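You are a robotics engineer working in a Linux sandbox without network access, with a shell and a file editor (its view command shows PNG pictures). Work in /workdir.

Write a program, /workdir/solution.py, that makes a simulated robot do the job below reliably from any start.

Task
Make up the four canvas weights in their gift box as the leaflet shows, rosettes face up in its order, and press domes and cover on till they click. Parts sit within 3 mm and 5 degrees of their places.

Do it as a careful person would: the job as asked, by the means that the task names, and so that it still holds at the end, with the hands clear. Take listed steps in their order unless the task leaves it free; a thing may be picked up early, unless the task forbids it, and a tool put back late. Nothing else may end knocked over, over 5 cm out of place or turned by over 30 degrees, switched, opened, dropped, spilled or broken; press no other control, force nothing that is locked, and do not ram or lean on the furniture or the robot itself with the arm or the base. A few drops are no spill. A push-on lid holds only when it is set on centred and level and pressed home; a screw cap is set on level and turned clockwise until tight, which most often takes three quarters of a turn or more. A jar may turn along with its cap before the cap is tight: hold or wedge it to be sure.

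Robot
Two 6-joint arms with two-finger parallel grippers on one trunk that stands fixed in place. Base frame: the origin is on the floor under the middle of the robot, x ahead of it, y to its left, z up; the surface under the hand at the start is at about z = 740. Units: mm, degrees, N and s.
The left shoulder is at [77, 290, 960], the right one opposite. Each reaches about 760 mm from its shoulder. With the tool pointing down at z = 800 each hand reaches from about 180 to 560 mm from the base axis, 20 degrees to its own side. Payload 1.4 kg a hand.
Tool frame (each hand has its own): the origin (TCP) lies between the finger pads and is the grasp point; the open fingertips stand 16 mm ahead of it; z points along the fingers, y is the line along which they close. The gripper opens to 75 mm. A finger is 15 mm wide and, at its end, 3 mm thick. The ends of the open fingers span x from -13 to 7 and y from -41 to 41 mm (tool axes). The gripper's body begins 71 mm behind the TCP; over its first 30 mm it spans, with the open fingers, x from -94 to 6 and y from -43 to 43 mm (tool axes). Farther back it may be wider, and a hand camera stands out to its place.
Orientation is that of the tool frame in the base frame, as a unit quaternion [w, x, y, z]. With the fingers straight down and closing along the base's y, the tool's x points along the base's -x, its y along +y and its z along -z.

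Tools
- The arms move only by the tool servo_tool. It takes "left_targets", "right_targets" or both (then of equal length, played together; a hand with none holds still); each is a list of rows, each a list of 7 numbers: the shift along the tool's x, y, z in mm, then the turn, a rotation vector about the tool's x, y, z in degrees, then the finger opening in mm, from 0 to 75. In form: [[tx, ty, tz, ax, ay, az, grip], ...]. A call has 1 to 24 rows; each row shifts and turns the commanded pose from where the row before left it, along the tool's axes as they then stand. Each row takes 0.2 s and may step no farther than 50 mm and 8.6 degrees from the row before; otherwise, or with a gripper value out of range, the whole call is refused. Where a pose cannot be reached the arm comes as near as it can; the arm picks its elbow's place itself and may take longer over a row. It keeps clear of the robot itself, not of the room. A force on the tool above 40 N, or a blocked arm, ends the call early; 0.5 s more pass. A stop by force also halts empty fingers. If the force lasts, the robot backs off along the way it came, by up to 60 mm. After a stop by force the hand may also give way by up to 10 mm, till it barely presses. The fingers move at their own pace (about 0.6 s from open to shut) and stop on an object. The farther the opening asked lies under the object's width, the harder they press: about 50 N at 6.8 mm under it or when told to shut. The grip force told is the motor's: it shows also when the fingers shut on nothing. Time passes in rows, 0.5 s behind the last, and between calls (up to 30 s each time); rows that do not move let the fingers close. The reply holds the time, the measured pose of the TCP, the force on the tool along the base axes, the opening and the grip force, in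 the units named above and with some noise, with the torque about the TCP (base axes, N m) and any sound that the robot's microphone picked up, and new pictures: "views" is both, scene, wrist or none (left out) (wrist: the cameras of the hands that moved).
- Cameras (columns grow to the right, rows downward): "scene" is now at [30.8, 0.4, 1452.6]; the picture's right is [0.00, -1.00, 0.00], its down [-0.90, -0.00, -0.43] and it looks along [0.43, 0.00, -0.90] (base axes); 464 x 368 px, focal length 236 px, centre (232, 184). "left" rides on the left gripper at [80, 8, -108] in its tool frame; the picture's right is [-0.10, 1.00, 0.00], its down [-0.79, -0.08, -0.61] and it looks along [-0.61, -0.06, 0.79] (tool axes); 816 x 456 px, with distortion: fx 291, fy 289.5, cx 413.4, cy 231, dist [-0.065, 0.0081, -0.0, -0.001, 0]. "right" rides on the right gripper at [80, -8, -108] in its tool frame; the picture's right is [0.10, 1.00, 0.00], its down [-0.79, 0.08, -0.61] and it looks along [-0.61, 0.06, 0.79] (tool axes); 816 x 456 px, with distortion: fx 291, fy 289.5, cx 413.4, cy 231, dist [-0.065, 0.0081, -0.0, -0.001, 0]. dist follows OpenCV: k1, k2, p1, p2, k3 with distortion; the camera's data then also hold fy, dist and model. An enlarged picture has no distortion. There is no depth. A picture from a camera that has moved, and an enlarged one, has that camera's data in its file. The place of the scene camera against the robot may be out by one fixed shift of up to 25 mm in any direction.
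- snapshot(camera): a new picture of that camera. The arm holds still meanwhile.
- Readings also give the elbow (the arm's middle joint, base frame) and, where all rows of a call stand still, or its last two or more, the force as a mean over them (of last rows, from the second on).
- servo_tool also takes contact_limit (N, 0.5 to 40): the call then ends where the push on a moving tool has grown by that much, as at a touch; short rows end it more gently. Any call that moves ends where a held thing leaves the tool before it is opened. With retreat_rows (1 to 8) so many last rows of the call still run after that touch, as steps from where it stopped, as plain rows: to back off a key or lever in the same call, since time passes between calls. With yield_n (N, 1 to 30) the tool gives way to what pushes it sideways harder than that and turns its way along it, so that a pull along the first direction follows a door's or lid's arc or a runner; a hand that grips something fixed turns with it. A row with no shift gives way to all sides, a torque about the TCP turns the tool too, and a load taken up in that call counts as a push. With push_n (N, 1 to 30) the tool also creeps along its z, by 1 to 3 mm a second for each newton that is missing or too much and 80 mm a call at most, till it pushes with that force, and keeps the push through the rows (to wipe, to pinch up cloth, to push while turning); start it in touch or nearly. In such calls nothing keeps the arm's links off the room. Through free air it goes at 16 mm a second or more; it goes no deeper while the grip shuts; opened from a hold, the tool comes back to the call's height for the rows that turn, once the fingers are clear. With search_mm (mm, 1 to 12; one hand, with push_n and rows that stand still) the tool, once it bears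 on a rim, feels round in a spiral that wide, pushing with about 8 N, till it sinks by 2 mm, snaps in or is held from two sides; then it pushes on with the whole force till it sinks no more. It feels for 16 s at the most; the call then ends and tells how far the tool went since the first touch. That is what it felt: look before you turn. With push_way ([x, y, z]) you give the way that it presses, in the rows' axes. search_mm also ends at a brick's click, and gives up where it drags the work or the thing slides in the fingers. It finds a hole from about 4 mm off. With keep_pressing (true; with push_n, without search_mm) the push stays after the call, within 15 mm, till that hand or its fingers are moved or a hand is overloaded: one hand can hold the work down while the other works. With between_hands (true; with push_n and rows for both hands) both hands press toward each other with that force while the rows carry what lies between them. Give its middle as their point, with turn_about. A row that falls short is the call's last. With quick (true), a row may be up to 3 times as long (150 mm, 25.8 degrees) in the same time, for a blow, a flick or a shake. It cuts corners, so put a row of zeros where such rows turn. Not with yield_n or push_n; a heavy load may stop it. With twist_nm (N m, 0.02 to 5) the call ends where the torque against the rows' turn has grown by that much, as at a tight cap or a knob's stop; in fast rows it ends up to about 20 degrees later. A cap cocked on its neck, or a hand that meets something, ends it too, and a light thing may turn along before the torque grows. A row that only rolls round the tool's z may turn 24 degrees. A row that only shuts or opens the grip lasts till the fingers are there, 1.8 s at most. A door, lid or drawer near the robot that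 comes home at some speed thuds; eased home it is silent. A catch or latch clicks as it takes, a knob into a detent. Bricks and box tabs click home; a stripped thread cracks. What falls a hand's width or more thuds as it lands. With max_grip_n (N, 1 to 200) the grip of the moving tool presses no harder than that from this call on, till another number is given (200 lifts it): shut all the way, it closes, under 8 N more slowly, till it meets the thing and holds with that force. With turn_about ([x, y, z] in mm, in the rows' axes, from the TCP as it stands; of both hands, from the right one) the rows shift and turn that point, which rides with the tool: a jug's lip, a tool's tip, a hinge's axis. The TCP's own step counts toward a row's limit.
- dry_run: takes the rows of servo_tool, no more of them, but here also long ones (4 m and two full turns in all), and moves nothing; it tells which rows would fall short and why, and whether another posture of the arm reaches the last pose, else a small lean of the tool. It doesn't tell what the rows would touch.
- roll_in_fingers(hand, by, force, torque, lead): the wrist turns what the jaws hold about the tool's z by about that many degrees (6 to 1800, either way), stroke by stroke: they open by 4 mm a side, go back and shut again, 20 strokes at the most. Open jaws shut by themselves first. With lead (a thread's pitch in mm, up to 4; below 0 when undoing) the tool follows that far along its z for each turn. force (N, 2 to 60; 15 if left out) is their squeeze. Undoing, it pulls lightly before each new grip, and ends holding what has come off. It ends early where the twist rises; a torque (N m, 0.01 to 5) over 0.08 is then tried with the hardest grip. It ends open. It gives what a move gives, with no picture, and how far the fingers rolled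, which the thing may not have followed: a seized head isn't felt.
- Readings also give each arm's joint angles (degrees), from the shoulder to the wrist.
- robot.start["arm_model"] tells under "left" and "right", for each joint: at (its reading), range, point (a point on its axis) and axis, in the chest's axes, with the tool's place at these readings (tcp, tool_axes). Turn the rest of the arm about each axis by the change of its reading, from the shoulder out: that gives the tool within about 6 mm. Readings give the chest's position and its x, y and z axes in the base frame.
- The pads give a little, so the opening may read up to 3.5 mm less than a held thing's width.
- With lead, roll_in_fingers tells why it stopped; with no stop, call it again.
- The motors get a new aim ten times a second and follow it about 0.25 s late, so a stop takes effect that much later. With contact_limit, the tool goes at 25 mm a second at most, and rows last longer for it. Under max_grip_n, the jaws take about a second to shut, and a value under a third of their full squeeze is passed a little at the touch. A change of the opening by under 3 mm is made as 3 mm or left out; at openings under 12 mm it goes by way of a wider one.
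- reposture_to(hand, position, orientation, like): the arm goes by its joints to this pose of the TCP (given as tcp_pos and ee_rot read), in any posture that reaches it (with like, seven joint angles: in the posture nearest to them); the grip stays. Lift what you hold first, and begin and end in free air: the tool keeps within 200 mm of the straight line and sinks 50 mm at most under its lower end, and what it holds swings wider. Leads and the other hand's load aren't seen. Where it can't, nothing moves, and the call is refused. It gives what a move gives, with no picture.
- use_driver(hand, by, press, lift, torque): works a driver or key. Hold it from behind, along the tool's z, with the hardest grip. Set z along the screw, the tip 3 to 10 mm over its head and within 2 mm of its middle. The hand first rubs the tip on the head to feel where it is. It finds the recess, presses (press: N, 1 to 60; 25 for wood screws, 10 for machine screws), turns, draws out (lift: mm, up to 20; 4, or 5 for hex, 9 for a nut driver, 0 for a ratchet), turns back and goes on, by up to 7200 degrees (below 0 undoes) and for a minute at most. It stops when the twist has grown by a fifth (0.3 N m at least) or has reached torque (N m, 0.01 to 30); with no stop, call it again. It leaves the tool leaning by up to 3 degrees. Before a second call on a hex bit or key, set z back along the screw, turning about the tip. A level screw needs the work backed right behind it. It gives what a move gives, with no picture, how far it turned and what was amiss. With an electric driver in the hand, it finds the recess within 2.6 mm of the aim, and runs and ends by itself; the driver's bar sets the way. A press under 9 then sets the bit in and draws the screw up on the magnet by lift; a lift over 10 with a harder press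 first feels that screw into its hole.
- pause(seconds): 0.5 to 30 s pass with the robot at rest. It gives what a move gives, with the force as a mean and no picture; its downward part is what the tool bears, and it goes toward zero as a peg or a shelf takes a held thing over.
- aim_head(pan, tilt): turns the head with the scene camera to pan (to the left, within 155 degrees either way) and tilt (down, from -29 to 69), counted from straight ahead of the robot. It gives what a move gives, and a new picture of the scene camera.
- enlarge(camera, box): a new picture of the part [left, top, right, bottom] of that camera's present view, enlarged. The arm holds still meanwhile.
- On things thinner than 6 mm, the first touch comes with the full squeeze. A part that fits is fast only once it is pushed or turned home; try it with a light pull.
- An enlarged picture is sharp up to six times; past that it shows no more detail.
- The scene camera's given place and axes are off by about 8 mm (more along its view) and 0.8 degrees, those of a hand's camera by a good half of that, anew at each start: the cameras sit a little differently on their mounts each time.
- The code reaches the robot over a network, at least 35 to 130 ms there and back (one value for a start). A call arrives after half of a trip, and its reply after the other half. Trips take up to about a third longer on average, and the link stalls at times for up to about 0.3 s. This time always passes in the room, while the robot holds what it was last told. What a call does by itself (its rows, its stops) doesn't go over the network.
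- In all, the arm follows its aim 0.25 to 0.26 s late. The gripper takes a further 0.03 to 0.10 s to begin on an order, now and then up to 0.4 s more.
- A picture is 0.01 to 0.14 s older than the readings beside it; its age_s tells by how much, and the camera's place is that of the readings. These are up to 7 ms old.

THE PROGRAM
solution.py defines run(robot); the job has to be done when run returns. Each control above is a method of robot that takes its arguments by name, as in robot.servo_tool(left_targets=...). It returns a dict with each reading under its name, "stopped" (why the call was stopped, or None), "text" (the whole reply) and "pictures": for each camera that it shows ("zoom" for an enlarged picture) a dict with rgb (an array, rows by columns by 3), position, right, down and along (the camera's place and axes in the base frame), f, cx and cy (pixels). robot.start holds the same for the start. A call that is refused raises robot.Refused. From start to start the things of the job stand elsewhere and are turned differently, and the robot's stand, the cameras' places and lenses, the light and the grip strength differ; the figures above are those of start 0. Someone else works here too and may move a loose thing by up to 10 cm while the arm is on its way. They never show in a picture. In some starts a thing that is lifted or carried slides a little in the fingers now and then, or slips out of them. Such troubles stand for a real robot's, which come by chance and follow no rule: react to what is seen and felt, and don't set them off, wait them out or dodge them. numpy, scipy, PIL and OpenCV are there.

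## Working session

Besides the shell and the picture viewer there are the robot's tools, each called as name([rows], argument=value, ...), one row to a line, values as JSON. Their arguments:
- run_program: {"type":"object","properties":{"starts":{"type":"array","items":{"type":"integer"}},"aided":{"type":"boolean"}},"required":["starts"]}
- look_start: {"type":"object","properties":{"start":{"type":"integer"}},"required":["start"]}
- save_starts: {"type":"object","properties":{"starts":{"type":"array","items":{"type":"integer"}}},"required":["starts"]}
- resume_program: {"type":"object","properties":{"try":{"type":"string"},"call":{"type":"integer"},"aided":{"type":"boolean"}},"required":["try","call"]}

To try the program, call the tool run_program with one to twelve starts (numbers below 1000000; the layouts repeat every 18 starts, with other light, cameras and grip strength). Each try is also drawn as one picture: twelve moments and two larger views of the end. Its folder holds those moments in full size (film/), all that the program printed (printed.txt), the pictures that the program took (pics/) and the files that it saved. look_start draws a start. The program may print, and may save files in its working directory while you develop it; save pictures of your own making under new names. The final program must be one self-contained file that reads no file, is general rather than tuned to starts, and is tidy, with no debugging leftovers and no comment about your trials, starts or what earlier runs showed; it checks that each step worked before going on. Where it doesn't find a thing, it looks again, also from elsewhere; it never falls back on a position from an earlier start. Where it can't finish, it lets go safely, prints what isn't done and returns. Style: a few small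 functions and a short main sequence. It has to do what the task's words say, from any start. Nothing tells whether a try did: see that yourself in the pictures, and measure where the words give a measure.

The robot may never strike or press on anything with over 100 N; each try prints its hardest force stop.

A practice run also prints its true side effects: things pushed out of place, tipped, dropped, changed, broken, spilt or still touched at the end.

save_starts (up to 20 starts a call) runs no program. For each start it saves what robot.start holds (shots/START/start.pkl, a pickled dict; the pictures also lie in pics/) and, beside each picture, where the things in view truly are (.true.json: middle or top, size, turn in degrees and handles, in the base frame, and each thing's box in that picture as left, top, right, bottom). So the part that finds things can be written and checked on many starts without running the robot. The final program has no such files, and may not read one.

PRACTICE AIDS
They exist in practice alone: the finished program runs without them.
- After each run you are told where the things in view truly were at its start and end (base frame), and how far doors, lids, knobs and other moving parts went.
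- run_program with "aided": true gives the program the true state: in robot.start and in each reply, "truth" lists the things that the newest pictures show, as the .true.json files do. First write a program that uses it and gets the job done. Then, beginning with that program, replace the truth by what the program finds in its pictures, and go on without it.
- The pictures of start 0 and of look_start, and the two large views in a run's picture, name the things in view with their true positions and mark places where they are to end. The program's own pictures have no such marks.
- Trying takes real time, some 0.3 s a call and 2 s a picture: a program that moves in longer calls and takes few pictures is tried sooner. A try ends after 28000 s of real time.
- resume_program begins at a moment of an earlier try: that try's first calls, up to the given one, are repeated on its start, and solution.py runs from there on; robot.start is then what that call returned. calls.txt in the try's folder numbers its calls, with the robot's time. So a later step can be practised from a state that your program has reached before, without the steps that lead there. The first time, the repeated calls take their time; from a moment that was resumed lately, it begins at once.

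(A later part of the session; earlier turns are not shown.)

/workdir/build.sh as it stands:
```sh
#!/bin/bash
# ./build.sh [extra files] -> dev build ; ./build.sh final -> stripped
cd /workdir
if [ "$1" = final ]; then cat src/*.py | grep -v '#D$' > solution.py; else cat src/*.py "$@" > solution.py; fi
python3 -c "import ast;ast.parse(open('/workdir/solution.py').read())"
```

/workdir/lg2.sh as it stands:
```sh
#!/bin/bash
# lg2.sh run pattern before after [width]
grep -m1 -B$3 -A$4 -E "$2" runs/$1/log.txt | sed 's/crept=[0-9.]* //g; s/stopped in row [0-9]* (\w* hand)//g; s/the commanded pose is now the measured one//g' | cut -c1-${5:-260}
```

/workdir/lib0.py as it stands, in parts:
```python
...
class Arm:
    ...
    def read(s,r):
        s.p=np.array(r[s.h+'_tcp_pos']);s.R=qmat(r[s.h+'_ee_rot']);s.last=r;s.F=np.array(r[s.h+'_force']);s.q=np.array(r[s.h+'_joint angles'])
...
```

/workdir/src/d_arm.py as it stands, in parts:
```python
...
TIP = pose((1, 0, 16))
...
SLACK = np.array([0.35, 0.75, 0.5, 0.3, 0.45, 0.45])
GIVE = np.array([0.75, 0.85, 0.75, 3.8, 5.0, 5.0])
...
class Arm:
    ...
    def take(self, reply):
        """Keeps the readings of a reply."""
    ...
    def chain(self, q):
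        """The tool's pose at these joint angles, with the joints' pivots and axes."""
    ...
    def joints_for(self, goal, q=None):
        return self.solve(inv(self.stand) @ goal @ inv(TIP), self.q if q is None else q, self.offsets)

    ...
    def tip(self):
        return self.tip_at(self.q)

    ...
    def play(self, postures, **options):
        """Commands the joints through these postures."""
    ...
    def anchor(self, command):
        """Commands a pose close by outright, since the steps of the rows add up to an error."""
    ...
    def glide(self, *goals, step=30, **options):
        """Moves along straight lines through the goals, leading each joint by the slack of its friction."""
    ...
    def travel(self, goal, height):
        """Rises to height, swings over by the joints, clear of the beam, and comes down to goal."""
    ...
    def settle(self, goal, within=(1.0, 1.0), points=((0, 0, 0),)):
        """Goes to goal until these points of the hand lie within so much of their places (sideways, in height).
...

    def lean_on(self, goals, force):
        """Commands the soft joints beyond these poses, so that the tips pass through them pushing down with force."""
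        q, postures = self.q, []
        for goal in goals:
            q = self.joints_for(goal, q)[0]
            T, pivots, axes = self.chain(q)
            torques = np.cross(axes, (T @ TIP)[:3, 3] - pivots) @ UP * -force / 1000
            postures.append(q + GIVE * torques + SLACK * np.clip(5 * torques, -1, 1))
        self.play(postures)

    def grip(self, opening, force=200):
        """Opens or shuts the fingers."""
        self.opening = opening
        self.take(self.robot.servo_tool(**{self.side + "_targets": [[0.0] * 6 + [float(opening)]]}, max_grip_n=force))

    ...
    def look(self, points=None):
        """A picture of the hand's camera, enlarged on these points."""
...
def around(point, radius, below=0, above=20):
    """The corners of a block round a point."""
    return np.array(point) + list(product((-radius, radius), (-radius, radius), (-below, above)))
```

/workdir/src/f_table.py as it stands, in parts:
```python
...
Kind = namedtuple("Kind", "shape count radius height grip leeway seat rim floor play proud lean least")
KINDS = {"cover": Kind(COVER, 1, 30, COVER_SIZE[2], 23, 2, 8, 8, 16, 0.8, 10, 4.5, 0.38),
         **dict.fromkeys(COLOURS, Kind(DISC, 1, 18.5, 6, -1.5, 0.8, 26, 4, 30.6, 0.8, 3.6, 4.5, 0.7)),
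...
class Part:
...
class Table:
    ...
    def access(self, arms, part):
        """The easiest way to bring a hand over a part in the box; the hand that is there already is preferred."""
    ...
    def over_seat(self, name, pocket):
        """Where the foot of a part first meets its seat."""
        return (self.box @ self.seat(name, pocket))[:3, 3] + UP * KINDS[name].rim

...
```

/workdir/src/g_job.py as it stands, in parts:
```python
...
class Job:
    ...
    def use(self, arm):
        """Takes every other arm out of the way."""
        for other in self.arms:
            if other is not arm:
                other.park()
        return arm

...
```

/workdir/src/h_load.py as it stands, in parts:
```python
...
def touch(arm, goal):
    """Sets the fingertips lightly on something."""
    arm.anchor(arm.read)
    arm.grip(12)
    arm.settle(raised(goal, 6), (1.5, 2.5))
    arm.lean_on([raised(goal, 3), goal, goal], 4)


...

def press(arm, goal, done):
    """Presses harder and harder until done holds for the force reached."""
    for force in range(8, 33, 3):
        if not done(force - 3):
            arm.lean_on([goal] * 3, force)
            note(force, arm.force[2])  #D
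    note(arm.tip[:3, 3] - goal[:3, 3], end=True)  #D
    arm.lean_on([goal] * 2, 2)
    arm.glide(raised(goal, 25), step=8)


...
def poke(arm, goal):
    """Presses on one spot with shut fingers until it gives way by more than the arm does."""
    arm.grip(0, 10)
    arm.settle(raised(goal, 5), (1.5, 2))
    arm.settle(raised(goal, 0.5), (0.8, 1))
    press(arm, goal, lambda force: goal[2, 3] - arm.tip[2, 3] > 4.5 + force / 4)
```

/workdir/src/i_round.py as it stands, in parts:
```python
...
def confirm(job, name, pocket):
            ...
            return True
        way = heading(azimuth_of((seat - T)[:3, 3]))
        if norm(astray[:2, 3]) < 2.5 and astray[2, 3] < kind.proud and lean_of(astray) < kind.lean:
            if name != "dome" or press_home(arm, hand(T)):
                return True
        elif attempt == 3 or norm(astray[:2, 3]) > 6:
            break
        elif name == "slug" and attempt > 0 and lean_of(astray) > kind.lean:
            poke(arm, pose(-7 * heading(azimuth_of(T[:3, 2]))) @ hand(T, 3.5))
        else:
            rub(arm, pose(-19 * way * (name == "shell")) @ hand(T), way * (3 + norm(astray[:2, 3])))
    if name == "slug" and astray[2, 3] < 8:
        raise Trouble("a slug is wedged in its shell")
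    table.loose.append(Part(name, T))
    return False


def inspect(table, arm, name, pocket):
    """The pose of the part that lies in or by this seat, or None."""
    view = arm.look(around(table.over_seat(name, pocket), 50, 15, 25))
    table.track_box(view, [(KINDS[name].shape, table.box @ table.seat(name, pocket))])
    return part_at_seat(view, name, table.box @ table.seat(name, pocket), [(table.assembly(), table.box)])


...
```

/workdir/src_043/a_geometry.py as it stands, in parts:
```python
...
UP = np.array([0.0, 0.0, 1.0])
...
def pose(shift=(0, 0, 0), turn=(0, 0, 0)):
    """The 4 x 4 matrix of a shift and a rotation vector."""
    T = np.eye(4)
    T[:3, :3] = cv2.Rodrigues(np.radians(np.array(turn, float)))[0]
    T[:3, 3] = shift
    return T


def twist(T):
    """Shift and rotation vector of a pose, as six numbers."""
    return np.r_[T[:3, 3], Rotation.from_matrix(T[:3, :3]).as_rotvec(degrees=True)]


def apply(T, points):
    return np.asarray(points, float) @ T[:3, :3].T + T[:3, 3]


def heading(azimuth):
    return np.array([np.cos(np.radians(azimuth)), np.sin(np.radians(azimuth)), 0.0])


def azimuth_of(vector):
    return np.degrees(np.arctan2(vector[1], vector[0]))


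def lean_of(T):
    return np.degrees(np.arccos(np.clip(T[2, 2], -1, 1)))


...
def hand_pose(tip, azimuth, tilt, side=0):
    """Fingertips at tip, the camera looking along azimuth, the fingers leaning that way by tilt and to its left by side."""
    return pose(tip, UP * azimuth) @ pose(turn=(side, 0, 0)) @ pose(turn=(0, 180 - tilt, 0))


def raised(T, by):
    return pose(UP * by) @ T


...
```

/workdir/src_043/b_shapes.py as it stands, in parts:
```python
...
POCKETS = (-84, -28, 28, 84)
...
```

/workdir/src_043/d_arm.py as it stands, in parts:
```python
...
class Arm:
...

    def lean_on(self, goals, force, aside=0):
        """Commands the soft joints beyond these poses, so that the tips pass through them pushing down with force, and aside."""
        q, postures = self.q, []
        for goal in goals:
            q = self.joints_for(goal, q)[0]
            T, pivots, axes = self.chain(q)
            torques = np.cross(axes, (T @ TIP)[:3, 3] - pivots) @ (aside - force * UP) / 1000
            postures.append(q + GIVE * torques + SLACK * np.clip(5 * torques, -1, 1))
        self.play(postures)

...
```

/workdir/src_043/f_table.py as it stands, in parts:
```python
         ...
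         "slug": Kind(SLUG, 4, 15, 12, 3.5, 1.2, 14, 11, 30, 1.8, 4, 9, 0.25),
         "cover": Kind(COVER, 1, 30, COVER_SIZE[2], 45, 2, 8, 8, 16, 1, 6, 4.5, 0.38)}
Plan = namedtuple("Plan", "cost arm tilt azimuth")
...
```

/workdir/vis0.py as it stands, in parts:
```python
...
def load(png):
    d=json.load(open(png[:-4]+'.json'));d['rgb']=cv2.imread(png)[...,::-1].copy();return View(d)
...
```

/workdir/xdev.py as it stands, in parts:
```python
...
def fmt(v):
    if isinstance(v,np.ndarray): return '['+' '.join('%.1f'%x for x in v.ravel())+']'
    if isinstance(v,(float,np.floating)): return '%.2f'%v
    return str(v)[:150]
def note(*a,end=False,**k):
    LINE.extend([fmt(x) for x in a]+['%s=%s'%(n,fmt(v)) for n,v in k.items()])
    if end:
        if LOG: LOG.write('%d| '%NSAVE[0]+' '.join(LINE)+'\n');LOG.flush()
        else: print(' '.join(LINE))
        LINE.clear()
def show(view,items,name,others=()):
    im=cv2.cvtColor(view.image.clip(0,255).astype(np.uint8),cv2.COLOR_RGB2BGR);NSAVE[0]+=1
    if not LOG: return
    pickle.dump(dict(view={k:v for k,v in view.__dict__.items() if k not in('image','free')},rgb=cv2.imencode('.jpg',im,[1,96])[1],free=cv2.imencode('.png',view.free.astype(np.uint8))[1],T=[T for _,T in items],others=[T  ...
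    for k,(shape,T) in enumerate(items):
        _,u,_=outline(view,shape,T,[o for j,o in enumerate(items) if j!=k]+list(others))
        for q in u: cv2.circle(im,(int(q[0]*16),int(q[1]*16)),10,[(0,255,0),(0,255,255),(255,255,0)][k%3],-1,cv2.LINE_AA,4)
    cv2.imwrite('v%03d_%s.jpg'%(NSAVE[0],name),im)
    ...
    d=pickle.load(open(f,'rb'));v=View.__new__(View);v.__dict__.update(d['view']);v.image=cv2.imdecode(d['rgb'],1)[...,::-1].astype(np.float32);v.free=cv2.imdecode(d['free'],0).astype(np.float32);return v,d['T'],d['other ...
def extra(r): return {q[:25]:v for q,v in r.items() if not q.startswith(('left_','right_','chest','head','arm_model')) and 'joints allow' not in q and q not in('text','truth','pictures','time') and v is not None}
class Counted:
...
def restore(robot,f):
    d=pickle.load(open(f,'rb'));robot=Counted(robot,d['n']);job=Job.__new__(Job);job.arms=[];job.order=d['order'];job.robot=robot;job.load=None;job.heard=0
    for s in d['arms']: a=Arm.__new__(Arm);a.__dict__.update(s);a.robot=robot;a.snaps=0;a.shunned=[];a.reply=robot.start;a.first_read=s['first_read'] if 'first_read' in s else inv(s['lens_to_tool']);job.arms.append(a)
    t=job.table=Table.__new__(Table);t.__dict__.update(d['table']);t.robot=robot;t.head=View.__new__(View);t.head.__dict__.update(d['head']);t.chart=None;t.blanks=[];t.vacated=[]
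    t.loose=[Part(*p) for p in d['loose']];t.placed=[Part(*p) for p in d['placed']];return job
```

```bash
cd /workdir && python3 -c "
import json;d=json.load(open('shots/15/pics/000_scene.true.json'));print(json.dumps(d['things'][:3])[:900])"; python3 m_wedge.py 043 039 | tail -3; cat m_wedge.py; ls runs/048_start73 | grep -v '^v' | head -30
```

```text
[{"name": "gift box base", "centre": [415.0, 11.0, 748.0], "size": [236.0, 60.0, 16.0], "yaw": -92.0, "tilt": 0, "foot_top_z": [740.0, 756.0], "box": [198, 173, 253, 188]}, {"name": "weight shell", "centre": [260.0, 212.0, 750.0], "size": [48.0, 48.0, 20.0], "yaw": 125.0, "tilt": 0, "foot_top_z": [740.0, 760.0], "box": [168, 208, 181, 221]}, {"name": "steel slug", "centre": [593.0, 257.0, 746.0], "size": [30.0, 30.0, 12.0], "yaw": -149.0, "tilt": 0, "foot_top_z": [740.0, 752.0]}]
anchor [ 0.4 -0.2  0.3  0.2 -0.2  0.5  0.8  0.  -0.4  1.4  1.  -0.1  1.7  0.1 -0.5  0.7  0.5 -0.5] 
open [ 0.   0.1 -0.4 -0.1  0.   0.3 -0.1  0.   0.1 -2.2 -0.4 -0.1 -0.7  0.6  0.  -0.5 -0.2  0.1]
high in hand frame [  10.4  -22.4  178.1  -17.8  -76.8 -108.9  -50.4   43.1  101.5  177.9  -22.6 -148.6  158.    67.2 -104.2   12.7  -37.8  -87. ]
import re,glob,sys,pickle
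import numpy as np
np.set_printoptions(precision=1,suppress=True,linewidth=200)
rows=[]
for d in sorted(sum([glob.glob('/workdir/runs/%s_start*'%a) for a in sys.argv[1:]],[])):
    txt=open(d+'/log.txt').read();tr=open(d+'/trace.txt').read().split('\n')
    box=pickle.load(open(glob.glob(d+'/ck*ready.pkl')[0],'rb'))['table']['box']
    for blk in re.split(r'(?=\n\d+\| .*?== (?:shell|slug|red|yellow|green|blue|dome|cover))',txt)[1:]:
        m=re.search(r'(\d+)\| .*?== (\w+) (-?\d+) (\w+) ([\d.]+) (-?\d+) (-?\d+)',blk)
        if not m or m[2]!='slug': continue
        ms=re.findall(r'(\d+)\| [^\n]*moved=[^\n]*?miss=\[([^\]]*)\]',blk)
        res=re.findall(r'RES \[([^\]]*)\] ([\d.]+)',blk.split('rub ')[0])
        if not ms or not res: continue
        v=int(ms[-1][0])+1;miss=np.array(ms[-1][1].split(),float)
        k=[i for i,l in enumerate(tr) if ' v%d '%v in l]
        if len(k)<2: continue
        P=[np.array(eval(re.search(r'\[[^\]]*\]',tr[i])[0])) for i in (k[0]-1,k[0],k[1])]
        q=eval(re.search(r'q(\[[^\]]*\])',tr[k[0]])[1])
        w='rub ' in blk;r=np.array(res[-1][0].split(),float)
        hi=box[:3,:3]@np.array([-r[4],r[3],0]);hi/=np.linalg.norm(hi)+1e-9
        rows.append((w,miss,P[1]-P[0],P[2]-P[1],hi,q))
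        if w: print(d[-2:],v,m[6],'miss',miss,'anchor',P[1]-P[0],'open',P[2]-P[1],'high',hi[:2],'az',-q[0]+q[6])
for w in (0,1):
    R=[r for r in rows if r[0]==w];print(w,len(R),'|miss|',np.mean([np.linalg.norm(r[1][:2]) for r in R]),'|anchor|',np.mean([np.linalg.norm(r[2][:2]) for r in R]),'|sum|',np.mean([np.linalg.norm((r[1]+r[2])[:2]) for r in R]),'|sum2|',np.mean([np.linalg.norm((r[1]+r[2]+r[3]/2)[:2]) for r in R]))
R=[r for r in rows if r[0]]
print('along high: miss',np.array([r[1]@r[4] for r in R]),'\nanchor',np.array([r[2]@r[4] for r in R]),'\nopen',np.array([r[3]@r[4] for r in R]))
print('high in hand frame',np.array([(np.degrees(np.arctan2(r[4][1],r[4][0]))-(-r[5][0]+r[5][6])+180)%360-180 for r in R]))
calls.txt
ck0056_ready.pkl
ck0232_shells.pkl
film
film.png
log.txt
pics
printed.txt
solution.py
trace.txt
```

```bash
cd /workdir && cat m_slip.py; python3 m_slip.py 035 039 | cut -c1-200 | tail -30; echo; python3 m_slip.py 043 048 | cut -c1-200 | tail -40
```

```text
import re,glob,sys
for d in sorted(sum([glob.glob('/workdir/runs/%s_start*'%a) for a in sys.argv[1:]],[])):
    name=None;ev=[]
    for l in open(d+'/log.txt'):
        m=re.search(r'== (\w+) (-?\d+)',l)
        if m: name=m[1]+m[2]
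        if '== cover' in l: name='cover'
        if 'left the tool' in l or 'not in the fingers' in l: ev.append('%s:%s DROP%s'%(l.split('|')[0],name,'' if 'left the' in l else '?'))
        for m in re.finditer(r'held=\[([^\]]*)\] sup=([\d.]+)',l):
            v=[float(x) for x in m[1].split()]
            if (float(m[2])>.7 or len(v)>4) and v[2]<-2.5 and abs(v[0])<1.5+2*(len(v)>4): ev.append('%s:%s %s'%(l.split('|')[0],name,v[:4]))
    if ev: print(d[14:],'; '.join(ev[:6]))
035_start36 71:slug84 DROP?; 76:slug84 DROP?; 81:slug84 DROP?; 86:slug84 DROP?; 91:slug84 DROP?; 96:slug84 DROP?
035_start40 53:slug84 DROP
035_start42 14:shell-84 [-0.0, -0.1, -4.4, 0.0]
035_start43 147:cover [1.5, -0.6, -2.8, -0.6]
035_start44 25:shell-28 DROP
039_start46 23:shell-28 [0.4, -0.0, -6.0, -1.4]; 54:slug28 DROP
039_start57 49:slug-28 DROP

043_start55 126:cover [0.6, 2.5, -5.3, -0.0]
043_start60 131:cover DROP
043_start62 17:shell-28 DROP; 68:slug84 DROP?
043_start63 49:slug-28 [-0.8, 0.0, -2.7, 2.6]; 131:cover [-0.0, 2.0, -2.8, 0.3]
043_start66 26:shell28 [0.1, 0.0, -4.7, -2.7]; 66:red-84 [-0.3, -0.1, -4.7, 0.4]; 128:cover DROP
043_start67 40:slug-28 DROP
048_start62 22:shell28 DROP; 59:slug-28 DROP; 77:slug84 DROP
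048_start66 45:slug-84 DROP; 57:slug-28 [-0.6, -0.0, -3.5, 0.2]; 74:slug84 [0.0, 0.0, -3.6, -0.3]; 91:yellow-28 DROP
048_start71 13:shell-84 [0.6, 0.0, -4.7, -2.0]; 117:cover DROP; 379:cover [1.3, 2.6, -4.3, 1.2]; 385:cover [-0.7, -1.4, -4.9, 0.0]; 389:cover [-0.4, -1.9, -4.4, 0.1]; 395:cover [-0.8, 2.4, -4.0, -0.0]
048_start76 129:cover DROP
```

```bash
cd /workdir && head -3 runs/046_start62/calls.txt | cut -c1-150; grep -c . runs/046_start62/calls.txt; head -2 runs/046_start62/trace.txt | cut -c1-100; for s in "74 48" "74 49" "73 41" "73 42" "64 57" "66 54" "67 57" "75 68"; do set -- $s; echo "$s: $(grep -m1 " v$2 " runs/048_start$1/trace.txt | cut -c1-60)  $(ls runs/048_start$1/ck*shells*)"; done; ./lg2.sh 048_start74 '== slug' 0 200 200 | grep -E "^(4[6-9]|5[0-9]|9[0-9]|10[0-2])\|" | cut -c1-170 | grep -v BOX | head -40
```

```text
1 1.2 s aim_head
2 4.8 s servo_tool
3 5.5 s reposture_to
456
269 v0 l rows1 g-1 [460.2, 206.7, 806.2] F[0.6, 0.6, 0.4] w75.0 gf0 q[9.2, 42.8, 0.0, 85.7, 48.9, 91
270 v0 r rows1 g-1 [124.8, -543.0, 993.4] F[-0.2, -0.1, 0.2] w75.0 gf0 q[-75.6, 4.5, 0.0, 96.7, 78.2
74 48: 300 v48 l rows1 g-1 [458.4, 40.6, 805.4] F[0.4, -0.4, 0.8] w  runs/048_start74/ck0222_shells.pkl
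74 49: 310 v49 l rows1 g0 [458.6, 38.3, 808.4] F[-0.1, 2.1, 1.1] w0  runs/048_start74/ck0222_shells.pkl
73 41: 274 v41 l rows1 g-1 [528.2, 4.7, 807.9] F[1.3, 0.4, -0.1] w7  runs/048_start73/ck0232_shells.pkl
73 42: 284 v42 l rows1 g0 [525.9, 4.6, 805.3] F[-2.4, 0.7, -0.2] w0  runs/048_start73/ck0232_shells.pkl
64 57: 336 v57 l rows1 g-1 [380.5, -45.8, 809.5] F[-1.5, 0.7, -0.3]  runs/048_start64/ck0206_shells.pkl
66 54: 340 v54 l rows1 g-1 [331.4, 103.2, 805.1] F[-1.8, -0.1, -0.6  runs/048_start66/ck0248_shells.pkl
67 57: 382 v57 l rows1 g-1 [338.7, -28.3, 811.5] F[-0.1, 0.0, -0.1]  runs/048_start67/ck0246_shells.pkl
75 68: 424 v68 l rows1 g-1 [451.0, -6.4, 807.5] F[-1.6, 1.3, 0.5] w  runs/048_start75/ck0212_shells.pkl
46| held=[0.4 0.0 -0.4 -0.5] sup=0.94 box=0.82 moved=[0.4 0.1 0.4] shell=[-0.2 0.0] s=0.81 miss=[-0.6 -0.3 -0.8]
47| box=0.82 moved=[-0.2 0.1 0.6] RES [-0.5 -0.0 -0.1 -0.1 -3.0] 0.53 1.00 RES [1.8 -0.4 5.4 -4.0 -20.0] 0.93 1.00
48| rub [0.7 4.8 0.0] [-1.7 2.5 0.9] [0.3 -2.1 7.2]
48| box=0.81 moved=[-0.5 0.0 -1.2] RES [-0.6 -0.0 -0.1 -0.2 -3.2] 0.55 1.00 RES [1.8 -0.4 5.4 -4.2 -20.1] 0.93 1.00
49| 8 10.00 11 14.40 14 16.10 17 19.40 20 22.60 23 27.60 26 29.30 29 32.10 32 34.20 [-4.5 1.8 -12.0]
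49| box=0.80 moved=[2.3 2.7 1.0] RES [-1.2 0.1 -0.0 -0.2 -1.1] 0.57 1.00 RES [1.7 -0.4 5.4 -4.1 -20.0] 0.95 1.00
50| 8 9.70 11 13.40 14 18.50 17 21.10 20 23.60 23 26.90 26 28.50 29 30.50 [-4.7 0.4 -11.8]
50| box=0.82 moved=[-0.4 -0.3 0.1] RES [-0.6 -0.0 -0.1 -0.1 -3.2] 0.57 1.00 RES [1.7 -0.4 5.4 -4.1 -20.1] 0.93 1.00
51| TROUBLE a slug is wedged in its shell
51| box=0.73 moved=[-1.7 -1.0 -0.4] RES [0.9 -1.3 -0.1 1.3 -0.1] 0.39 0.79 RES [2.0 -0.5 5.2 -0.5 -19.7] 0.68 1.00
52| rub [0.8 5.0 0.0] [0.6 3.4 2.9] [-2.6 -2.4 5.5]
52| box=0.77 moved=[1.9 -1.6 0.3] RES [-0.3 -0.3 0.1 2.9 2.6] 0.38 0.84 RES [2.0 -0.3 5.1 0.2 -20.6] 0.83 1.00
53| 8 11.60 11 15.00 14 17.80 17 21.60 20 26.90 23 28.30 26 31.60 29 34.80 32 38.10 [-5.1 -5.5 -10.3]
53| box=0.78 moved=[-1.3 2.5 -0.5] RES [1.1 -1.1 -0.0 0.5 0.2] 0.37 0.83 RES [2.3 -0.1 5.0 0.2 -20.0] 0.78 1.00
54| 8 10.40 11 14.90 14 19.10 17 21.30 20 25.50 23 27.90 26 31.40 29 34.00 32 37.30 [-5.9 -7.0 -9.8]
54| box=0.77 moved=[0.8 0.4 0.2] RES [-0.3 -0.4 0.1 2.7 2.5] 0.40 0.84 RES [2.2 0.1 5.1 1.4 -20.3] 0.80 1.00
55| TROUBLE a slug is wedged in its shell
55| box=0.74 moved=[-0.4 0.2 -0.5] RES [-0.3 -1.1 0.2 0.1 0.8] 0.50 0.87 RES [2.1 -0.1 5.1 0.9 -21.1] 0.82 1.00
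56| rub [-0.1 5.1 0.0] [1.3 9.7 -0.1] [-2.4 -1.2 5.3]
56| box=0.75 moved=[2.3 -2.5 0.2] RES [0.1 -0.1 -0.0 0.9 2.4] 0.42 0.92 RES [2.2 -0.1 5.0 0.3 -21.4] 0.80 1.00
57| 8 11.60 11 16.90 14 19.60 17 23.50 20 25.80 23 28.50 26 32.60 29 36.80 stopped=: the force on the tool passed its limit at 43 N (the readings are from after the stop)
57| stops so far=1, the hardest at 43 N stops so far=1, the hardest at 43 N stops so far=1, the hardest at 43 N stops so far=1, the hardest at 43 N stops so far=1, the ha
57| stops so far=1, the hardest at 43 N stops so far=1, the hardest at 43 N stops so far=1, the hardest at 43 N box=0.76 moved=[-0.7 2.7 0.4] RES [-0.5 -1.1 0.2 1.5 1.3] 
58| stops so far=1, the hardest at 43 N stops so far=1, the hardest at 43 N stops so far=1, the hardest at 43 N stops so far=1, the hardest at 43 N stops so far=1, the ha
58| stops so far=1, the hardest at 43 N stops so far=1, the hardest at 43 N stops so far=1, the hardest at 43 N box=0.72 moved=[1.9 -1.4 -0.1] RES [-0.9 -1.1 -0.0 1.7 2.4
59| stops so far=1, the hardest at 43 N stops so far=1, the hardest at 43 N stops so far=1, the hardest at 43 N stops so far=1, the hardest at 43 N stops so far=1, the ha
59| stops so far=1, the hardest at 43 N stops so far=1, the hardest at 43 N stops so far=1, the hardest at 43 N stops so far=1, the hardest at 43 N box=0.69 moved=[-0.9 2
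90| stops so far=2, the hardest at 51 N stops so far=2, the hardest at 51 N stops so far=2, the hardest at 51 N stops so far=2, the hardest at 51 N stops so far=2, the ha
90| stops so far=2, the hardest at 51 N held=[0.3 0.0 1.0 0.0] sup=0.98 stops so far=2, the hardest at 51 N stops so far=2, the hardest at 51 N held=[-0.2 -0.0 0.1 0.1] s
91| stops so far=2, the hardest at 51 N stops so far=2, the hardest at 51 N stops so far=2, the hardest at 51 N stops so far=2, the hardest at 51 N stops so far=2, the ha
92| stops so far=2, the hardest at 51 N stops so far=2, the hardest at 51 N stops so far=2, the hardest at 51 N stops so far=2, the hardest at 51 N stops so far=2, the ha
93| stops so far=2, the hardest at 51 N stops so far=2, the hardest at 51 N stops so far=2, the hardest at 51 N stops so far=2, the hardest at 51 N stops so far=2, the ha
94| stops so far=2, the hardest at 51 N stops so far=2, the hardest at 51 N stops so far=2, the hardest at 51 N stops so far=2, the hardest at 51 N box=0.73 moved=[0.5 2.
95| == slug 28 left 2.96 28 -15
97| stops so far=2, the hardest at 51 N stops so far=2, the hardest at 51 N loc=[-0.4 3.8 -0.7] z=-0.71 sup=0.93 looks=1.00 stops so far=2, the hardest at 51 N stops so f
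97| stops so far=2, the hardest at 51 N held=[0.6 0.0 0.1 0.1] sup=0.98 stops so far=2, the hardest at 51 N stops so far=2, the hardest at 51 N held=[-0.7 0.0 0.3 0.3] su
98| stops so far=2, the hardest at 51 N stops so far=2, the hardest at 51 N stops so far=2, the hardest at 51 N stops so far=2, the hardest at 51 N stops so far=2, the ha
99| stops so far=2, the hardest at 51 N stops so far=2, the hardest at 51 N held=[0.3 -0.0 -0.1 -0.0] sup=0.95 box=0.78 moved=[0.4 0.3 0.2] shell=[-0.5 -0.5] s=0.86 miss=
100| stops so far=2, the hardest at 51 N stops so far=2, the hardest at 51 N stops so far=2, the hardest at 51 N stops so far=2, the hardest at 51 N stops so far=2, the h
101| stops so far=2, the hardest at 51 N stops so far=2, the hardest at 51 N stops so far=2, the hardest at 51 N stops so far=2, the hardest at 51 N box=0.67 moved=[-0.6 
```

```bash
cd /workdir && sed -i "s/and 'joints allow' not in q and/and 'joints allow' not in q and 'stops so far' not in q and/" xdev.py && cat > exp29.py <<'EOF'
def lean2(self,goals,F):
    q,postures=self.q,[]
    for goal in goals:
        q=self.joints_for(goal,q)[0];T,pivots,axes=self.chain(q)
        torques=np.cross(axes,(T@TIP)[:3,3]-pivots)@F/1000
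        postures.append(q+GIVE*torques+SLACK*np.clip(5*torques,-1,1))
    self.play(postures)
def run(robot):
    job=restore(robot,CK);table=job.table
    for a in job.arms: a.take(robot.start);a.command=a.read;a.opening=75
    job.arms[0].anchor(job.arms[0].read);job.arms[1].anchor(job.arms[1].read)
    table.loose=[p for p in table.loose if p.name!='slug']
    for x in POCKETS:
        if x<pocket: table.placed.append(Part('slug',table.seat('slug',x)))
    plan=table.access(job.arms,Part('slug',pose(table.over_seat('slug',pocket))));arm=job.use(plan.arm)
    for remedy in REM+['']:
        arm.opening=75
        def hand(p): return hand_pose(p,plan.azimuth,plan.tilt)
        seat=table.box@table.seat('slug',pocket);A=hand(apply(seat,UP*36));arm.travel(A,A[2,3])
        T=inspect(table,arm,'slug',pocket);seat=table.box@table.seat('slug',pocket)
        print('state',twist(inv(seat)@T)[:5],'tilt',plan.tilt,'next',remedy)
        if T is None or lean_of(inv(seat)@T)<9 or not remedy: break
        out=-heading(azimuth_of(T[:3,2]));side=np.cross(UP,out)
        at,steps=remedy
        edge=apply(T,UP*12)+13.3*out+UP*14*np.sin(np.radians(lean_of(T)))
        goal=hand(edge+(at-13.3)*out)
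        if abs(plan.tilt)>5: goal=goal@pose((-4.5*np.sign(plan.tilt),0,0))
        arm.grip(0,10);arm.settle(raised(goal,5),(1.5,2));arm.settle(raised(goal,1),(0.8,1));show(arm.look(around(seat[:3,3],35,0,25)),[],"touch")
        line=' az%d '%((azimuth_of(out)-plan.azimuth+180)%360-180)
        for down,o,s in steps:
            lean2(arm,[goal]*2,o*out+s*side-down*UP);d=arm.tip[:3,3]-goal[:3,3];line+=fmt(np.array([d@out,d@side,d[2]]))
        show(arm.look(around(seat[:3,3],35,0,25)),[],"press")
        print(line)
        arm.lean_on([goal]*2,2);arm.glide(raised(goal,25),step=8)
EOF
cat > x_cfg.py <<'EOF'
CK='/workdir/runs/048_start74/ck0222_shells.pkl';pocket=-84
REM=[(12,[(4,0,0),(6,1,0),(6,2,0),(6,3,0),(6,4,0),(6,5,0),(6,0,0),(10,0,0)]),
(12,[(6,0,0),(12,0,0),(12,3,0),(12,5,0),(12,7,0),(12,9,0),(12,3,0),(16,0,0)]),
(12,[(6,0,0),(8,0,2),(8,0,4),(8,0,-2),(8,0,-4),(8,2,4),(8,2,-4)]),
(13,[(6,0,0),(12,0,0),(18,0,0),(24,0,0),(24,6,0),(24,12,0)])]
EOF
./build.sh xdev.py x_cfg.py exp29.py; grep -B1 -m1 " v48 " runs/048_start74/trace.txt | cut -c1-40; grep -m1 "== slug" runs/048_start74/log.txt
```

```text
298 v47 l rows1 g-1 [458.5, 39.0, 806.5]
300 v48 l rows1 g-1 [458.4, 40.6, 805.4]
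38| == slug -84 left 0.72 0 -5
```

resume_program(try="048_start74", call=298)

```text
start 74: the program ran to its end; ended at 434 s after 30 calls; force stops 0; side effects: none; picture: runs/049_start74/film.png
truly, at the start (base frame, mm): gift box base middle [465.0, -37.0, 748.0], turned -87.0 degrees; weight shell middle [325.0, 123.0, 750.0], turned -173.0 degrees; steel slug middle [507.0, 169.0, 746.0], turned 161.0 degrees; rosette disc middle [494.0, -300.0, 757.0], turned -91.0 degrees; weight shell middle [313.0, 241.0, 750.0], turned 23.0 degrees; steel slug middle [617.0, 217.0, 746.0], turned 172.0 degrees; rosette disc middle [425.0, -229.0, 757.0], turned -91.0 degrees; weight shell middle [433.0, 168.0, 750.0], turned -5.0 degrees; steel slug middle [383.0, 264.0, 746.0], turned -152.0 degrees; rosette disc middle [495.0, -230.0, 757.0], turned -91.0 degrees; weight shell middle [349.0, -66.0, 750.0], turned 71.0 degrees; steel slug middle [564.0, 119.0, 746.0], turned -149.0 degrees; rosette disc middle [424.0, -299.0, 757.0], turned -91.0 degrees; gold-rimmed dome middle [345.0, 8.0, 749.0], turned -78.0 degrees; gold-rimmed dome middle [321.0, -283.0, 749.0], turned 133.0 degrees; gold-rimmed dome middle [431.0, -408.0, 749.0], turned -91.0 degrees
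truly, at the end (base frame, mm): gift box base middle [465.0, -37.0, 748.0], turned -87.0 degrees; weight shell middle [466.0, -66.0, 760.0], turned 179.0 degrees; steel slug middle [507.0, 169.0, 746.0], turned 161.0 degrees; rosette disc middle [494.0, -300.0, 757.0], turned -91.0 degrees; weight shell middle [461.0, 47.0, 760.0], turned 94.0 degrees; steel slug middle [617.0, 217.0, 746.0], turned 172.0 degrees; rosette disc middle [425.0, -229.0, 757.0], turned -91.0 degrees; weight shell middle [463.0, -10.0, 760.0], turned 85.0 degrees; steel slug middle [461.0, 47.0, 760.0], turned 109.0 degrees; rosette disc middle [495.0, -230.0, 757.0], turned -91.0 degrees; weight shell middle [470.0, -121.0, 760.0], turned 72.0 degrees; steel slug middle [564.0, 119.0, 746.0], turned -149.0 degrees; rosette disc middle [424.0, -299.0, 757.0], turned -91.0 degrees; gold-rimmed dome middle [345.0, 8.0, 749.0], turned -78.0 degrees; gold-rimmed dome middle [321.0, -283.0, 749.0], turned 133.0 degrees; gold-rimmed dome middle [431.0, -408.0, 749.0], turned -91.0 degrees
state [  1.7  -0.4   5.3  -4.1 -20. ] tilt 0 next (12, [(4, 0, 0), (6, 1, 0), (6, 2, 0), (6, 3, 0), (6, 4, 0), (6, 5, 0), (6, 0, 0), (10, 0, 0)])
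 az7 [-0.8 -0.9 -1.3][1.3 -1.6 -1.8][2.0 -1.5 -1.6][3.0 -1.4 -1.4][3.5 -1.6 -1.4][15.8 -5.0 -7.3][9.5 -3.9 -7.2][10.0 -4.1 -8.2]
state [ 0.2  0.2  0.1 -0.3  0.1] tilt 0 next (12, [(6, 0, 0), (12, 0, 0), (12, 3, 0), (12, 5, 0), (12, 7, 0), (12, 9, 0), (12, 3, 0), (16, 0, 0)])
```

```bash
cd /workdir && cat > x_cfg.py <<'EOF'
CK='/workdir/runs/048_start73/ck0232_shells.pkl';pocket=-84
REM=[(12,[(4,0,0),(6,1,0),(6,2,0),(6,3,0),(6,4,0),(6,5,0),(6,6,0)])]*4
EOF
./build.sh xdev.py x_cfg.py exp29.py
```

```text
(no output)
```

resume_program(try="048_start73", call=273)

```text
start 73: the program ran to its end; ended at 453 s after 70 calls; force stops 0; side effects: none; picture: runs/050_start73/film.png
truly, at the start (base frame, mm): gift box base middle [536.0, -84.0, 748.0], turned -88.0 degrees; weight shell middle [557.0, 154.0, 750.0], turned 49.0 degrees; steel slug middle [658.0, 101.0, 746.0], turned -34.0 degrees; rosette disc middle [651.0, -354.0, 757.0], turned -99.0 degrees; weight shell middle [401.0, 164.0, 750.0], turned -78.0 degrees; steel slug middle [671.0, 189.0, 746.0], turned -20.0 degrees; rosette disc middle [594.0, -273.0, 757.0], turned -99.0 degrees; weight shell middle [473.0, 163.0, 750.0], turned -90.0 degrees; steel slug middle [358.0, 84.0, 746.0], turned -113.0 degrees; rosette disc middle [663.0, -285.0, 757.0], turned -99.0 degrees; weight shell middle [393.0, 13.0, 750.0], turned -68.0 degrees; steel slug middle [436.0, 102.0, 746.0], turned -95.0 degrees; rosette disc middle [582.0, -342.0, 757.0], turned -99.0 degrees; gold-rimmed dome middle [353.0, -91.0, 749.0], turned 27.0 degrees; gold-rimmed dome middle [368.0, -351.0, 749.0], turned -161.0 degrees; gold-rimmed dome middle [420.0, -227.0, 749.0], turned -160.0 degrees
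truly, at the end (base frame, mm): gift box base middle [534.0, -110.0, 748.0], turned -88.0 degrees; weight shell middle [535.0, -138.0, 760.0], turned -4.0 degrees; rosette disc middle [651.0, -354.0, 757.0], turned -99.0 degrees; weight shell middle [533.0, -82.0, 760.0], turned -74.0 degrees; steel slug middle [531.0, -25.0, 760.0], turned -50.0 degrees; rosette disc middle [594.0, -273.0, 757.0], turned -99.0 degrees; weight shell middle [531.0, -26.0, 760.0], turned -105.0 degrees; steel slug middle [358.0, 84.0, 746.0], turned -113.0 degrees; rosette disc middle [663.0, -285.0, 757.0], turned -99.0 degrees; weight shell middle [536.0, -194.0, 760.0], turned -155.0 degrees; steel slug middle [436.0, 102.0, 746.0], turned -95.0 degrees; rosette disc middle [582.0, -342.0, 757.0], turned -99.0 degrees; gold-rimmed dome middle [353.0, -91.0, 749.0], turned 27.0 degrees; gold-rimmed dome middle [368.0, -351.0, 749.0], turned -161.0 degrees; gold-rimmed dome middle [420.0, -227.0, 749.0], turned -160.0 degrees; gold-rimmed dome middle [455.0, -445.0, 749.0], turned -68.0 degrees
state [  1.7   0.1   5.    0.9 -17.8] tilt 28 next (12, [(4, 0, 0), (6, 1, 0), (6, 2, 0), (6, 3, 0), (6, 4, 0), (6, 5, 0), (6, 6, 0)])
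 az-37 [-1.5 -1.2 -2.5][-0.2 -2.1 -3.2][0.8 -2.2 -2.7][1.6 -2.2 -2.8][2.1 -2.4 -2.8][5.4 -2.9 -2.0][16.3 -6.3 -2.3]
state [  1.7   0.2   5.1   2.  -17.3] tilt 28 next (12, [(4, 0, 0), (6, 1, 0), (6, 2, 0), (6, 3, 0), (6, 4, 0), (6, 5, 0), (6, 6, 0)])
 az-33 [-4.7 -1.7 -4.9][-2.6 -3.6 -5.5][-1.9 -4.3 -5.6][-1.6 -4.2 -5.1][-0.5 -4.7 -4.8][8.3 -7.3 -5.2][8.7 -7.7 -5.4]
state [  1.3   1.2   5.1  11.9 -13.9] tilt 28 next (12, [(4, 0, 0), (6, 1, 0), (6, 2, 0), (6, 3, 0), (6, 4, 0), (6, 5, 0), (6, 6, 0)])
 az1 [-3.3 2.4 -4.5][-2.0 1.5 -6.4][-1.3 0.9 -6.5][-0.5 0.8 -6.1][-0.5 0.7 -6.1][0.3 0.7 -5.6][7.6 0.4 -5.3]
state [-0.5  0.3 -0.1 -0.1 -0. ] tilt 28 next (12, [(4, 0, 0), (6, 1, 0), (6, 2, 0), (6, 3, 0), (6, 4, 0), (6, 5, 0), (6, 6, 0)])
```

```bash
cd /workdir && python3 - <<'EOF'
s=open('exp29.py').read()
s=s.replace("line+=fmt(np.array([d@out,d@side,d[2]]))","line+=fmt(np.array([d@out,d@side,d[2]]))+tru(robot,arm,seat)")
s=s.replace("def run(robot):","""def tru(robot,arm,seat):
    r=robot.snapshot(camera=arm.side);t=r.get('truth')
    if not t: return ''
    t=t['things'] if isinstance(t,dict) else t
    c=[x for x in t if 'slug' in x['name'] and norm(np.array(x['centre'][:2])-seat[:2,3])<45]
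    return ''.join('(%d,%d,%d t%d) '%(*x['centre'],x['tilt']) for x in c) or '- '
def run(robot):""")
open('exp29.py','w').write(s)
EOF
cat > x_cfg.py <<'EOF'
CK='/workdir/runs/043_start62/ck0268_shells.pkl';pocket=84
REM=[(12,[(4,0,0),(6,1,0),(6,2,0),(6,3,0),(6,3.5,0),(6,4,0),(6,4.5,0),(6,5,0)])]*3
EOF
./build.sh xdev.py x_cfg.py exp29.py; grep -n "resum" runs/046_start62/*.txt | head -2; python3 - <<'EOF'
a=open('/workdir/runs/046_start62/calls.txt').read().split('\n');b=open('/workdir/runs/043_start62/calls.txt').read().split('\n')
print([i for i,(x,y) in enumerate(zip(a,b)) if x!=y][0])
EOF
```

```text
420
```

resume_program(try="043_start62", call=420, aided=true)

```text
start 62: the program ran to its end; ended at 582 s after 65 calls; force stops 0; side effects: none; picture: runs/051_start62/film.png
truly, at the start (base frame, mm): gift box base middle [455.0, 127.0, 748.0], turned -95.0 degrees; weight shell middle [448.0, 381.0, 750.0], turned 97.0 degrees; steel slug middle [282.0, 180.0, 746.0], turned -29.0 degrees; rosette disc middle [531.0, -141.0, 757.0], turned -90.0 degrees; weight shell middle [351.0, 225.0, 750.0], turned 59.0 degrees; steel slug middle [324.0, 300.0, 746.0], turned 95.0 degrees; rosette disc middle [461.0, -71.0, 757.0], turned -90.0 degrees; weight shell middle [392.0, 307.0, 750.0], turned -80.0 degrees; steel slug middle [608.0, 425.0, 746.0], turned 82.0 degrees; rosette disc middle [531.0, -71.0, 757.0], turned -90.0 degrees; weight shell middle [319.0, 390.0, 750.0], turned 63.0 degrees; steel slug middle [480.0, 299.0, 746.0], turned 103.0 degrees; rosette disc middle [461.0, -141.0, 757.0], turned -90.0 degrees; gold-rimmed dome middle [363.0, -28.0, 749.0], turned -15.0 degrees; gold-rimmed dome middle [456.0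, -239.0, 749.0], turned 61.0 degrees; gold-rimmed dome middle [324.0, -213.0, 749.0], turned -44.0 degrees
truly, at the end (base frame, mm): gift box base middle [454.0, 127.0, 748.0], turned -94.0 degrees; weight shell middle [457.0, 154.0, 760.0], turned 124.0 degrees; steel slug middle [447.0, 42.0, 760.0], turned -122.0 degrees; rosette disc middle [531.0, -141.0, 757.0], turned -90.0 degrees; weight shell middle [447.0, 43.0, 760.0], turned 85.0 degrees; steel slug middle [457.0, 154.0, 760.0], turned 15.0 degrees; rosette disc middle [461.0, -71.0, 757.0], turned -90.0 degrees; weight shell middle [452.0, 98.0, 760.0], turned 151.0 degrees; steel slug middle [461.0, 210.0, 760.0], turned 12.0 degrees; rosette disc middle [531.0, -71.0, 757.0], turned -90.0 degrees; weight shell middle [461.0, 210.0, 760.0], turned 78.0 degrees; steel slug middle [452.0, 98.0, 760.0], turned 151.0 degrees; rosette disc middle [461.0, -141.0, 757.0], turned -90.0 degrees; gold-rimmed dome middle [363.0, -28.0, 749.0], turned -15.0 degrees; gold-rimmed dome middle [456.0, -239.0, 749.0], turned 61.0 degrees; gold-rimmed dome middle [324.0, -213.0, 749.0], turned -44.0 degrees
state [  1.9   0.3   5.2   3.  -18.7] tilt 0 next (12, [(4, 0, 0), (6, 1, 0), (6, 2, 0), (6, 3, 0), (6, 3.5, 0), (6, 4, 0), (6, 4.5, 0), (6, 5, 0)])
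 az50 [0.2 0.4 -1.8](458,154,760 t0) (462,210,765 t20) [1.6 0.2 -2.3](458,154,760 t0) (462,210,765 t19) [2.4 0.9 -2.4](458,154,760 t0) (461,211,765 t19) [9.3 0.9 -7.0](458,154,760 t0) (461,211,765 t19) [9.9 1.2 -6.7](458,154,760 t0) (461,211,765 t19) [10.5 1.5 -6.8](458,154,760 t0) (461,212,765 t20) [10.9 1.6 -6.7](458,154,760 t0) (461,212,766 t20) [11.0 1.7 -6.8](458,155,760 t0) (461,212,766 t20) 
state [-1.8  1.3  5.2  8.9 15.5] tilt 0 next (12, [(4, 0, 0), (6, 1, 0), (6, 2, 0), (6, 3, 0), (6, 3.5, 0), (6, 4, 0), (6, 4.5, 0), (6, 5, 0)])
 az-170 [-1.0 -1.1 -1.2](458,155,760 t0) (461,211,764 t17) [1.7 -0.2 -1.7](458,155,760 t0) (461,211,764 t17) [2.9 -0.6 -1.4](457,154,760 t0) (461,210,764 t17) [3.4 0.1 -1.5](457,154,760 t0) (461,210,764 t16) [3.7 -0.0 -1.5](457,154,760 t0) (461,210,765 t16) [4.5 -0.4 -1.5](457,154,760 t0) (460,210,765 t16) [15.6 -5.2 -5.4](457,154,760 t0) (458,208,768 t23) [21.4 -6.6 -7.1](457,154,760 t0) (455,205,772 t40) 
state [-0.4  0.2 -0.1 -0.4 -0.7] tilt 0 next (12, [(4, 0, 0), (6, 1, 0), (6, 2, 0), (6, 3, 0), (6, 3.5, 0), (6, 4, 0), (6, 4.5, 0), (6, 5, 0)])
```

```bash
cd /workdir && python3 - <<'EOF'
def sub(f,a,b):
    s=open('src/'+f).read()
    assert s.count(a)==1,(f,a,s.count(a))
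    open('src/'+f,'w').write(s.replace(a,b))
sub('f_table.py','COVER_SIZE[2], 23, 2,','COVER_SIZE[2], 45, 2,')
sub('d_arm.py','''    def lean_on(self, goals, force):
        """Commands the soft joints beyond these poses, so that the tips pass through them pushing down with force."""''','''    def lean_on(self, goals, force, aside=0):
        """Commands the soft joints beyond these poses, so that the tips pass through them pushing down with force, and aside."""''')
sub('d_arm.py','@ UP * -force / 1000','@ (aside - force * UP) / 1000')
s=open('src/h_load.py').read()
s=s[:s.index('def press(arm, goal, done):')]+'''def draw_back(arm, goal):
    """Eases a push and lifts the fingertips off."""
    arm.lean_on([goal] * 2, 2)
    arm.glide(raised(goal, 25), step=8)


def press_home(arm, goal):
    """Presses on a part harder and harder until it clicks. False if it does not."""
    snaps = arm.snaps
    touch(arm, goal)
    for force in range(8, 33, 3):
        if arm.snaps == snaps:
            arm.lean_on([goal] * 3, force)
            note(force, arm.force[2])  #D
    note(arm.tip[:3, 3] - goal[:3, 3], end=True)  #D
    draw_back(arm, goal)
    return arm.snaps > snaps


def rock(arm, goal, way):
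    """Sets shut fingers on the high edge of a wedged part and draws it along this way until it rocks upright."""
    arm.grip(0, 10)
    arm.settle(raised(goal, 5), (1.5, 2))
    arm.settle(raised(goal, 1), (0.8, 1))
    arm.lean_on([goal] * 2, 4)
    first = arm.tip
    for aside in (1, 2, 3, 3.5, 4, 4.5, 5, 5.5, 6):
        if norm((arm.tip - first)[:3, 3]) < 6.5:
            arm.lean_on([goal] * 2, 6, aside * way)
            note(aside)  #D
    note("rock", arm.tip[:3, 3] - goal[:3, 3], end=True)  #D
    draw_back(arm, goal)
'''
open('src/h_load.py','w').write(s)
sub('i_round.py','''            poke(arm, pose(-7 * heading(azimuth_of(T[:3, 2]))) @ hand(T, 3.5))
''','''            uphill = -heading(azimuth_of(T[:3, 2]))
            rock(arm, pose(11.5 * uphill) @ hand(T, 4.5) @ pose((-4.5 * np.sign(plan.tilt), 0, 0)), uphill)
''')
EOF
./lg2.sh 048_start71 '== cover' 0 44 170 | sed 's/held=\[[^]]*\]//'
```

```text
114| == cover left 7.06 [0.0 -1.4 21.7 -0.0 178.7 -21.9]
114| head=0.84 by=[1.5 0.1 -1.3 -0.0 0.0 0.9] sup=0.74
115| sup=0.74
116| sup=0.74
117| miss=[-3.9 -1.4 2.2 0.6 -0.7 -0.7] w=64.40
117| stopped=: the held thing left the tool;  stopped in row 13 (left h=the held thing left the tool;  TROUBLE the left arm stopped: : the held thing left the tool; 
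117| BOX=[1.0 1.2 -1.7] head=0.81 by=[1.6 0.0 -1.8 -0.0 0.0 0.9] map co554,72
117| box=0.70 moved=[-0.3 -0.3 -0.3] RES [0.9 0.1 -1.3 0.4 0.2 -0.2] 0.59 RES [-3.3 0.1 -0.8 4.3 0.8 -0.2] 0.65 RES [14.4 0.1 -0.9 0.4 -0.2 -0.2] 0.54
118| 8 7.90 11 12.90 14 14.30 17 17.20 20 21.20 23 22.90 26 26.90 29 29.50 32 32.10 [-10.5 5.1 -15.0]
118| box=0.66 moved=[0.7 -0.4 2.0] RES [-2.2 -0.1 -0.5 1.0 -0.6 -0.1] 0.56 RES [-3.0 0.0 -1.3 5.3 -0.0 -0.0] 0.69 RES [-3.6 -0.0 -0.1 0.6 -1.9 -0.1] 0.52
119| 8 8.70 11 12.40 14 16.10 17 20.30 20 23.50 23 26.80 26 27.60 29 29.10 32 33.90 [-9.5 4.7 -12.0]
119| box=0.61 moved=[0.1 2.3 -3.1] RES [0.7 -0.6 -0.0 2.5 0.1 0.7] 0.57 RES [5.5 -0.6 0.5 2.5 -1.0 0.7] 0.61 RES [-1.8 -0.8 2.6 2.4 3.3 0.7] 0.57
120| 8 10.90 11 13.30 14 18.00 17 19.50 20 23.10 23 25.70 26 29.20 29 31.30 32 33.60 [-6.2 3.1 -10.9]
120| == cover left 5.32 [0.0 0.9 22.4 0.0 179.7 11.0]
120| head=0.71 by=[-0.6 -1.4 -0.8 0.0 0.0 1.2] sup=0.88
121| sup=0.63
122| sup=0.54
123| miss=[-2.1 0.5 -1.0 -0.1 -0.6 0.3] w=61.20
125| box=0.57 moved=[0.1 0.2 2.9]  sup=0.64 rel 46 [-3.5 -1.7 46.9 1.5 1.2 -1.3] [2.1 -2.1 -1.2]
127| box=0.58 moved=[0.4 -0.9 0.6]  sup=0.63 rel 46 [-1.1 1.9 43.9 3.1 -0.2 0.1] [1.1 0.4 -1.1]
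129|  sup=0.61 rel 24 [-2.7 -1.4 35.6 1.0 0.5 0.2] [-2.1 1.7 8.4]
131|  sup=0.65 rel 11 [-3.2 0.8 34.7 5.8 -0.3 -0.3] [-3.8 1.3 12.8]
133|  sup=0.59 rel 11 [-5.3 1.2 33.5 0.7 0.9 0.0] [-1.6 0.2 11.5]
135|  sup=0.62 rel 11 [-5.4 2.3 33.7 0.6 0.8 -0.2] [-2.4 2.2 11.6]
137|  sup=0.52 rel 11 [-7.2 2.4 32.6 0.9 1.8 -0.3] [-1.2 -0.2 12.1]
139|  sup=0.55 rel 24 [-6.3 2.4 32.5 1.1 1.7 -0.3] [-0.5 1.1 5.2]
141|  sup=0.56 rel 11 [-6.9 2.2 31.7 0.9 1.7 -0.2] [-1.6 -0.5 10.7]
143|  sup=0.61 rel 11 [-7.2 2.5 31.7 0.8 1.6 -0.0] [-1.2 0.7 11.3]
145|  sup=0.55 rel 11 [-7.6 2.9 31.5 0.9 1.6 0.1] [0.0 -0.1 12.8]
147|  sup=0.54 rel 11 [-7.9 3.1 31.2 1.1 1.8 -0.0] [-2.1 -0.3 11.0]
149|  sup=0.57 rel 24 [-7.2 3.3 31.7 0.8 1.6 0.1] [0.7 -0.5 5.3]
151|  sup=0.55 rel 11 [-7.6 3.9 31.5 1.4 1.8 -0.2] [-1.2 0.8 10.5]
153|  sup=0.55 rel 11 [-7.6 4.4 30.9 1.4 1.9 -0.2] [-0.9 2.1 9.5]
155|  sup=0.52 rel 11 [-7.6 4.6 30.7 1.7 2.3 -0.2] [-1.2 0.7 10.5]
157|  sup=0.53 rel 11 [-7.7 5.0 30.5 1.7 2.3 -0.2] [0.6 0.8 10.3]
159|  sup=0.54 rel 24 [-6.7 3.9 31.0 1.1 2.3 -0.1] [2.8 -0.2 5.0]
161|  sup=0.53 rel 11 [-7.4 4.5 30.5 1.5 2.4 -0.1] [-0.3 1.7 10.9]
163|  sup=0.51 rel 11 [-7.4 4.9 30.6 1.9 2.4 -0.2] [-1.1 1.5 10.1]
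165|  sup=0.51 rel 11 [-7.5 5.3 30.6 1.7 2.2 -0.2] [0.5 1.0 10.1]
167|  sup=0.51 rel 11 [-7.6 5.4 30.6 1.8 2.4 -0.1] [0.1 0.1 10.4]
167| TROUBLE the cover does not go down on the box
167| BOX=[6.0 -2.6 -2.7] head=0.78 by=[-0.7 0.4 -0.7 -0.0 -0.0 -0.1] map co542,72
167| box=0.71 moved=[-0.1 -1.0 -0.3] RES [1.9 0.0 -0.4 -0.3 0.4 0.0] 0.53 RES [-2.1 0.1 -1.1 3.1 0.3 -0.0] 0.63 RES [2.5 0.0 -0.3 -0.4 0.4 0.0] 0.54
168| 8 6.70 11 9.20 14 12.70 17 16.10 20 19.90 23 23.80 26 26.50 29 29.50 32 31.60 [-18.2 10.9 -19.1]
168| box=0.62 moved=[0.4 -0.7 1.2] RES [-1.5 0.1 -2.4 0.9 0.5 0.1] 0.54 RES [-2.6 -0.0 -1.3 5.5 0.3 0.0] 0.66 RES [-9.5 -0.1 0.4 1.6 -5.9 -0.4] 0.51
```

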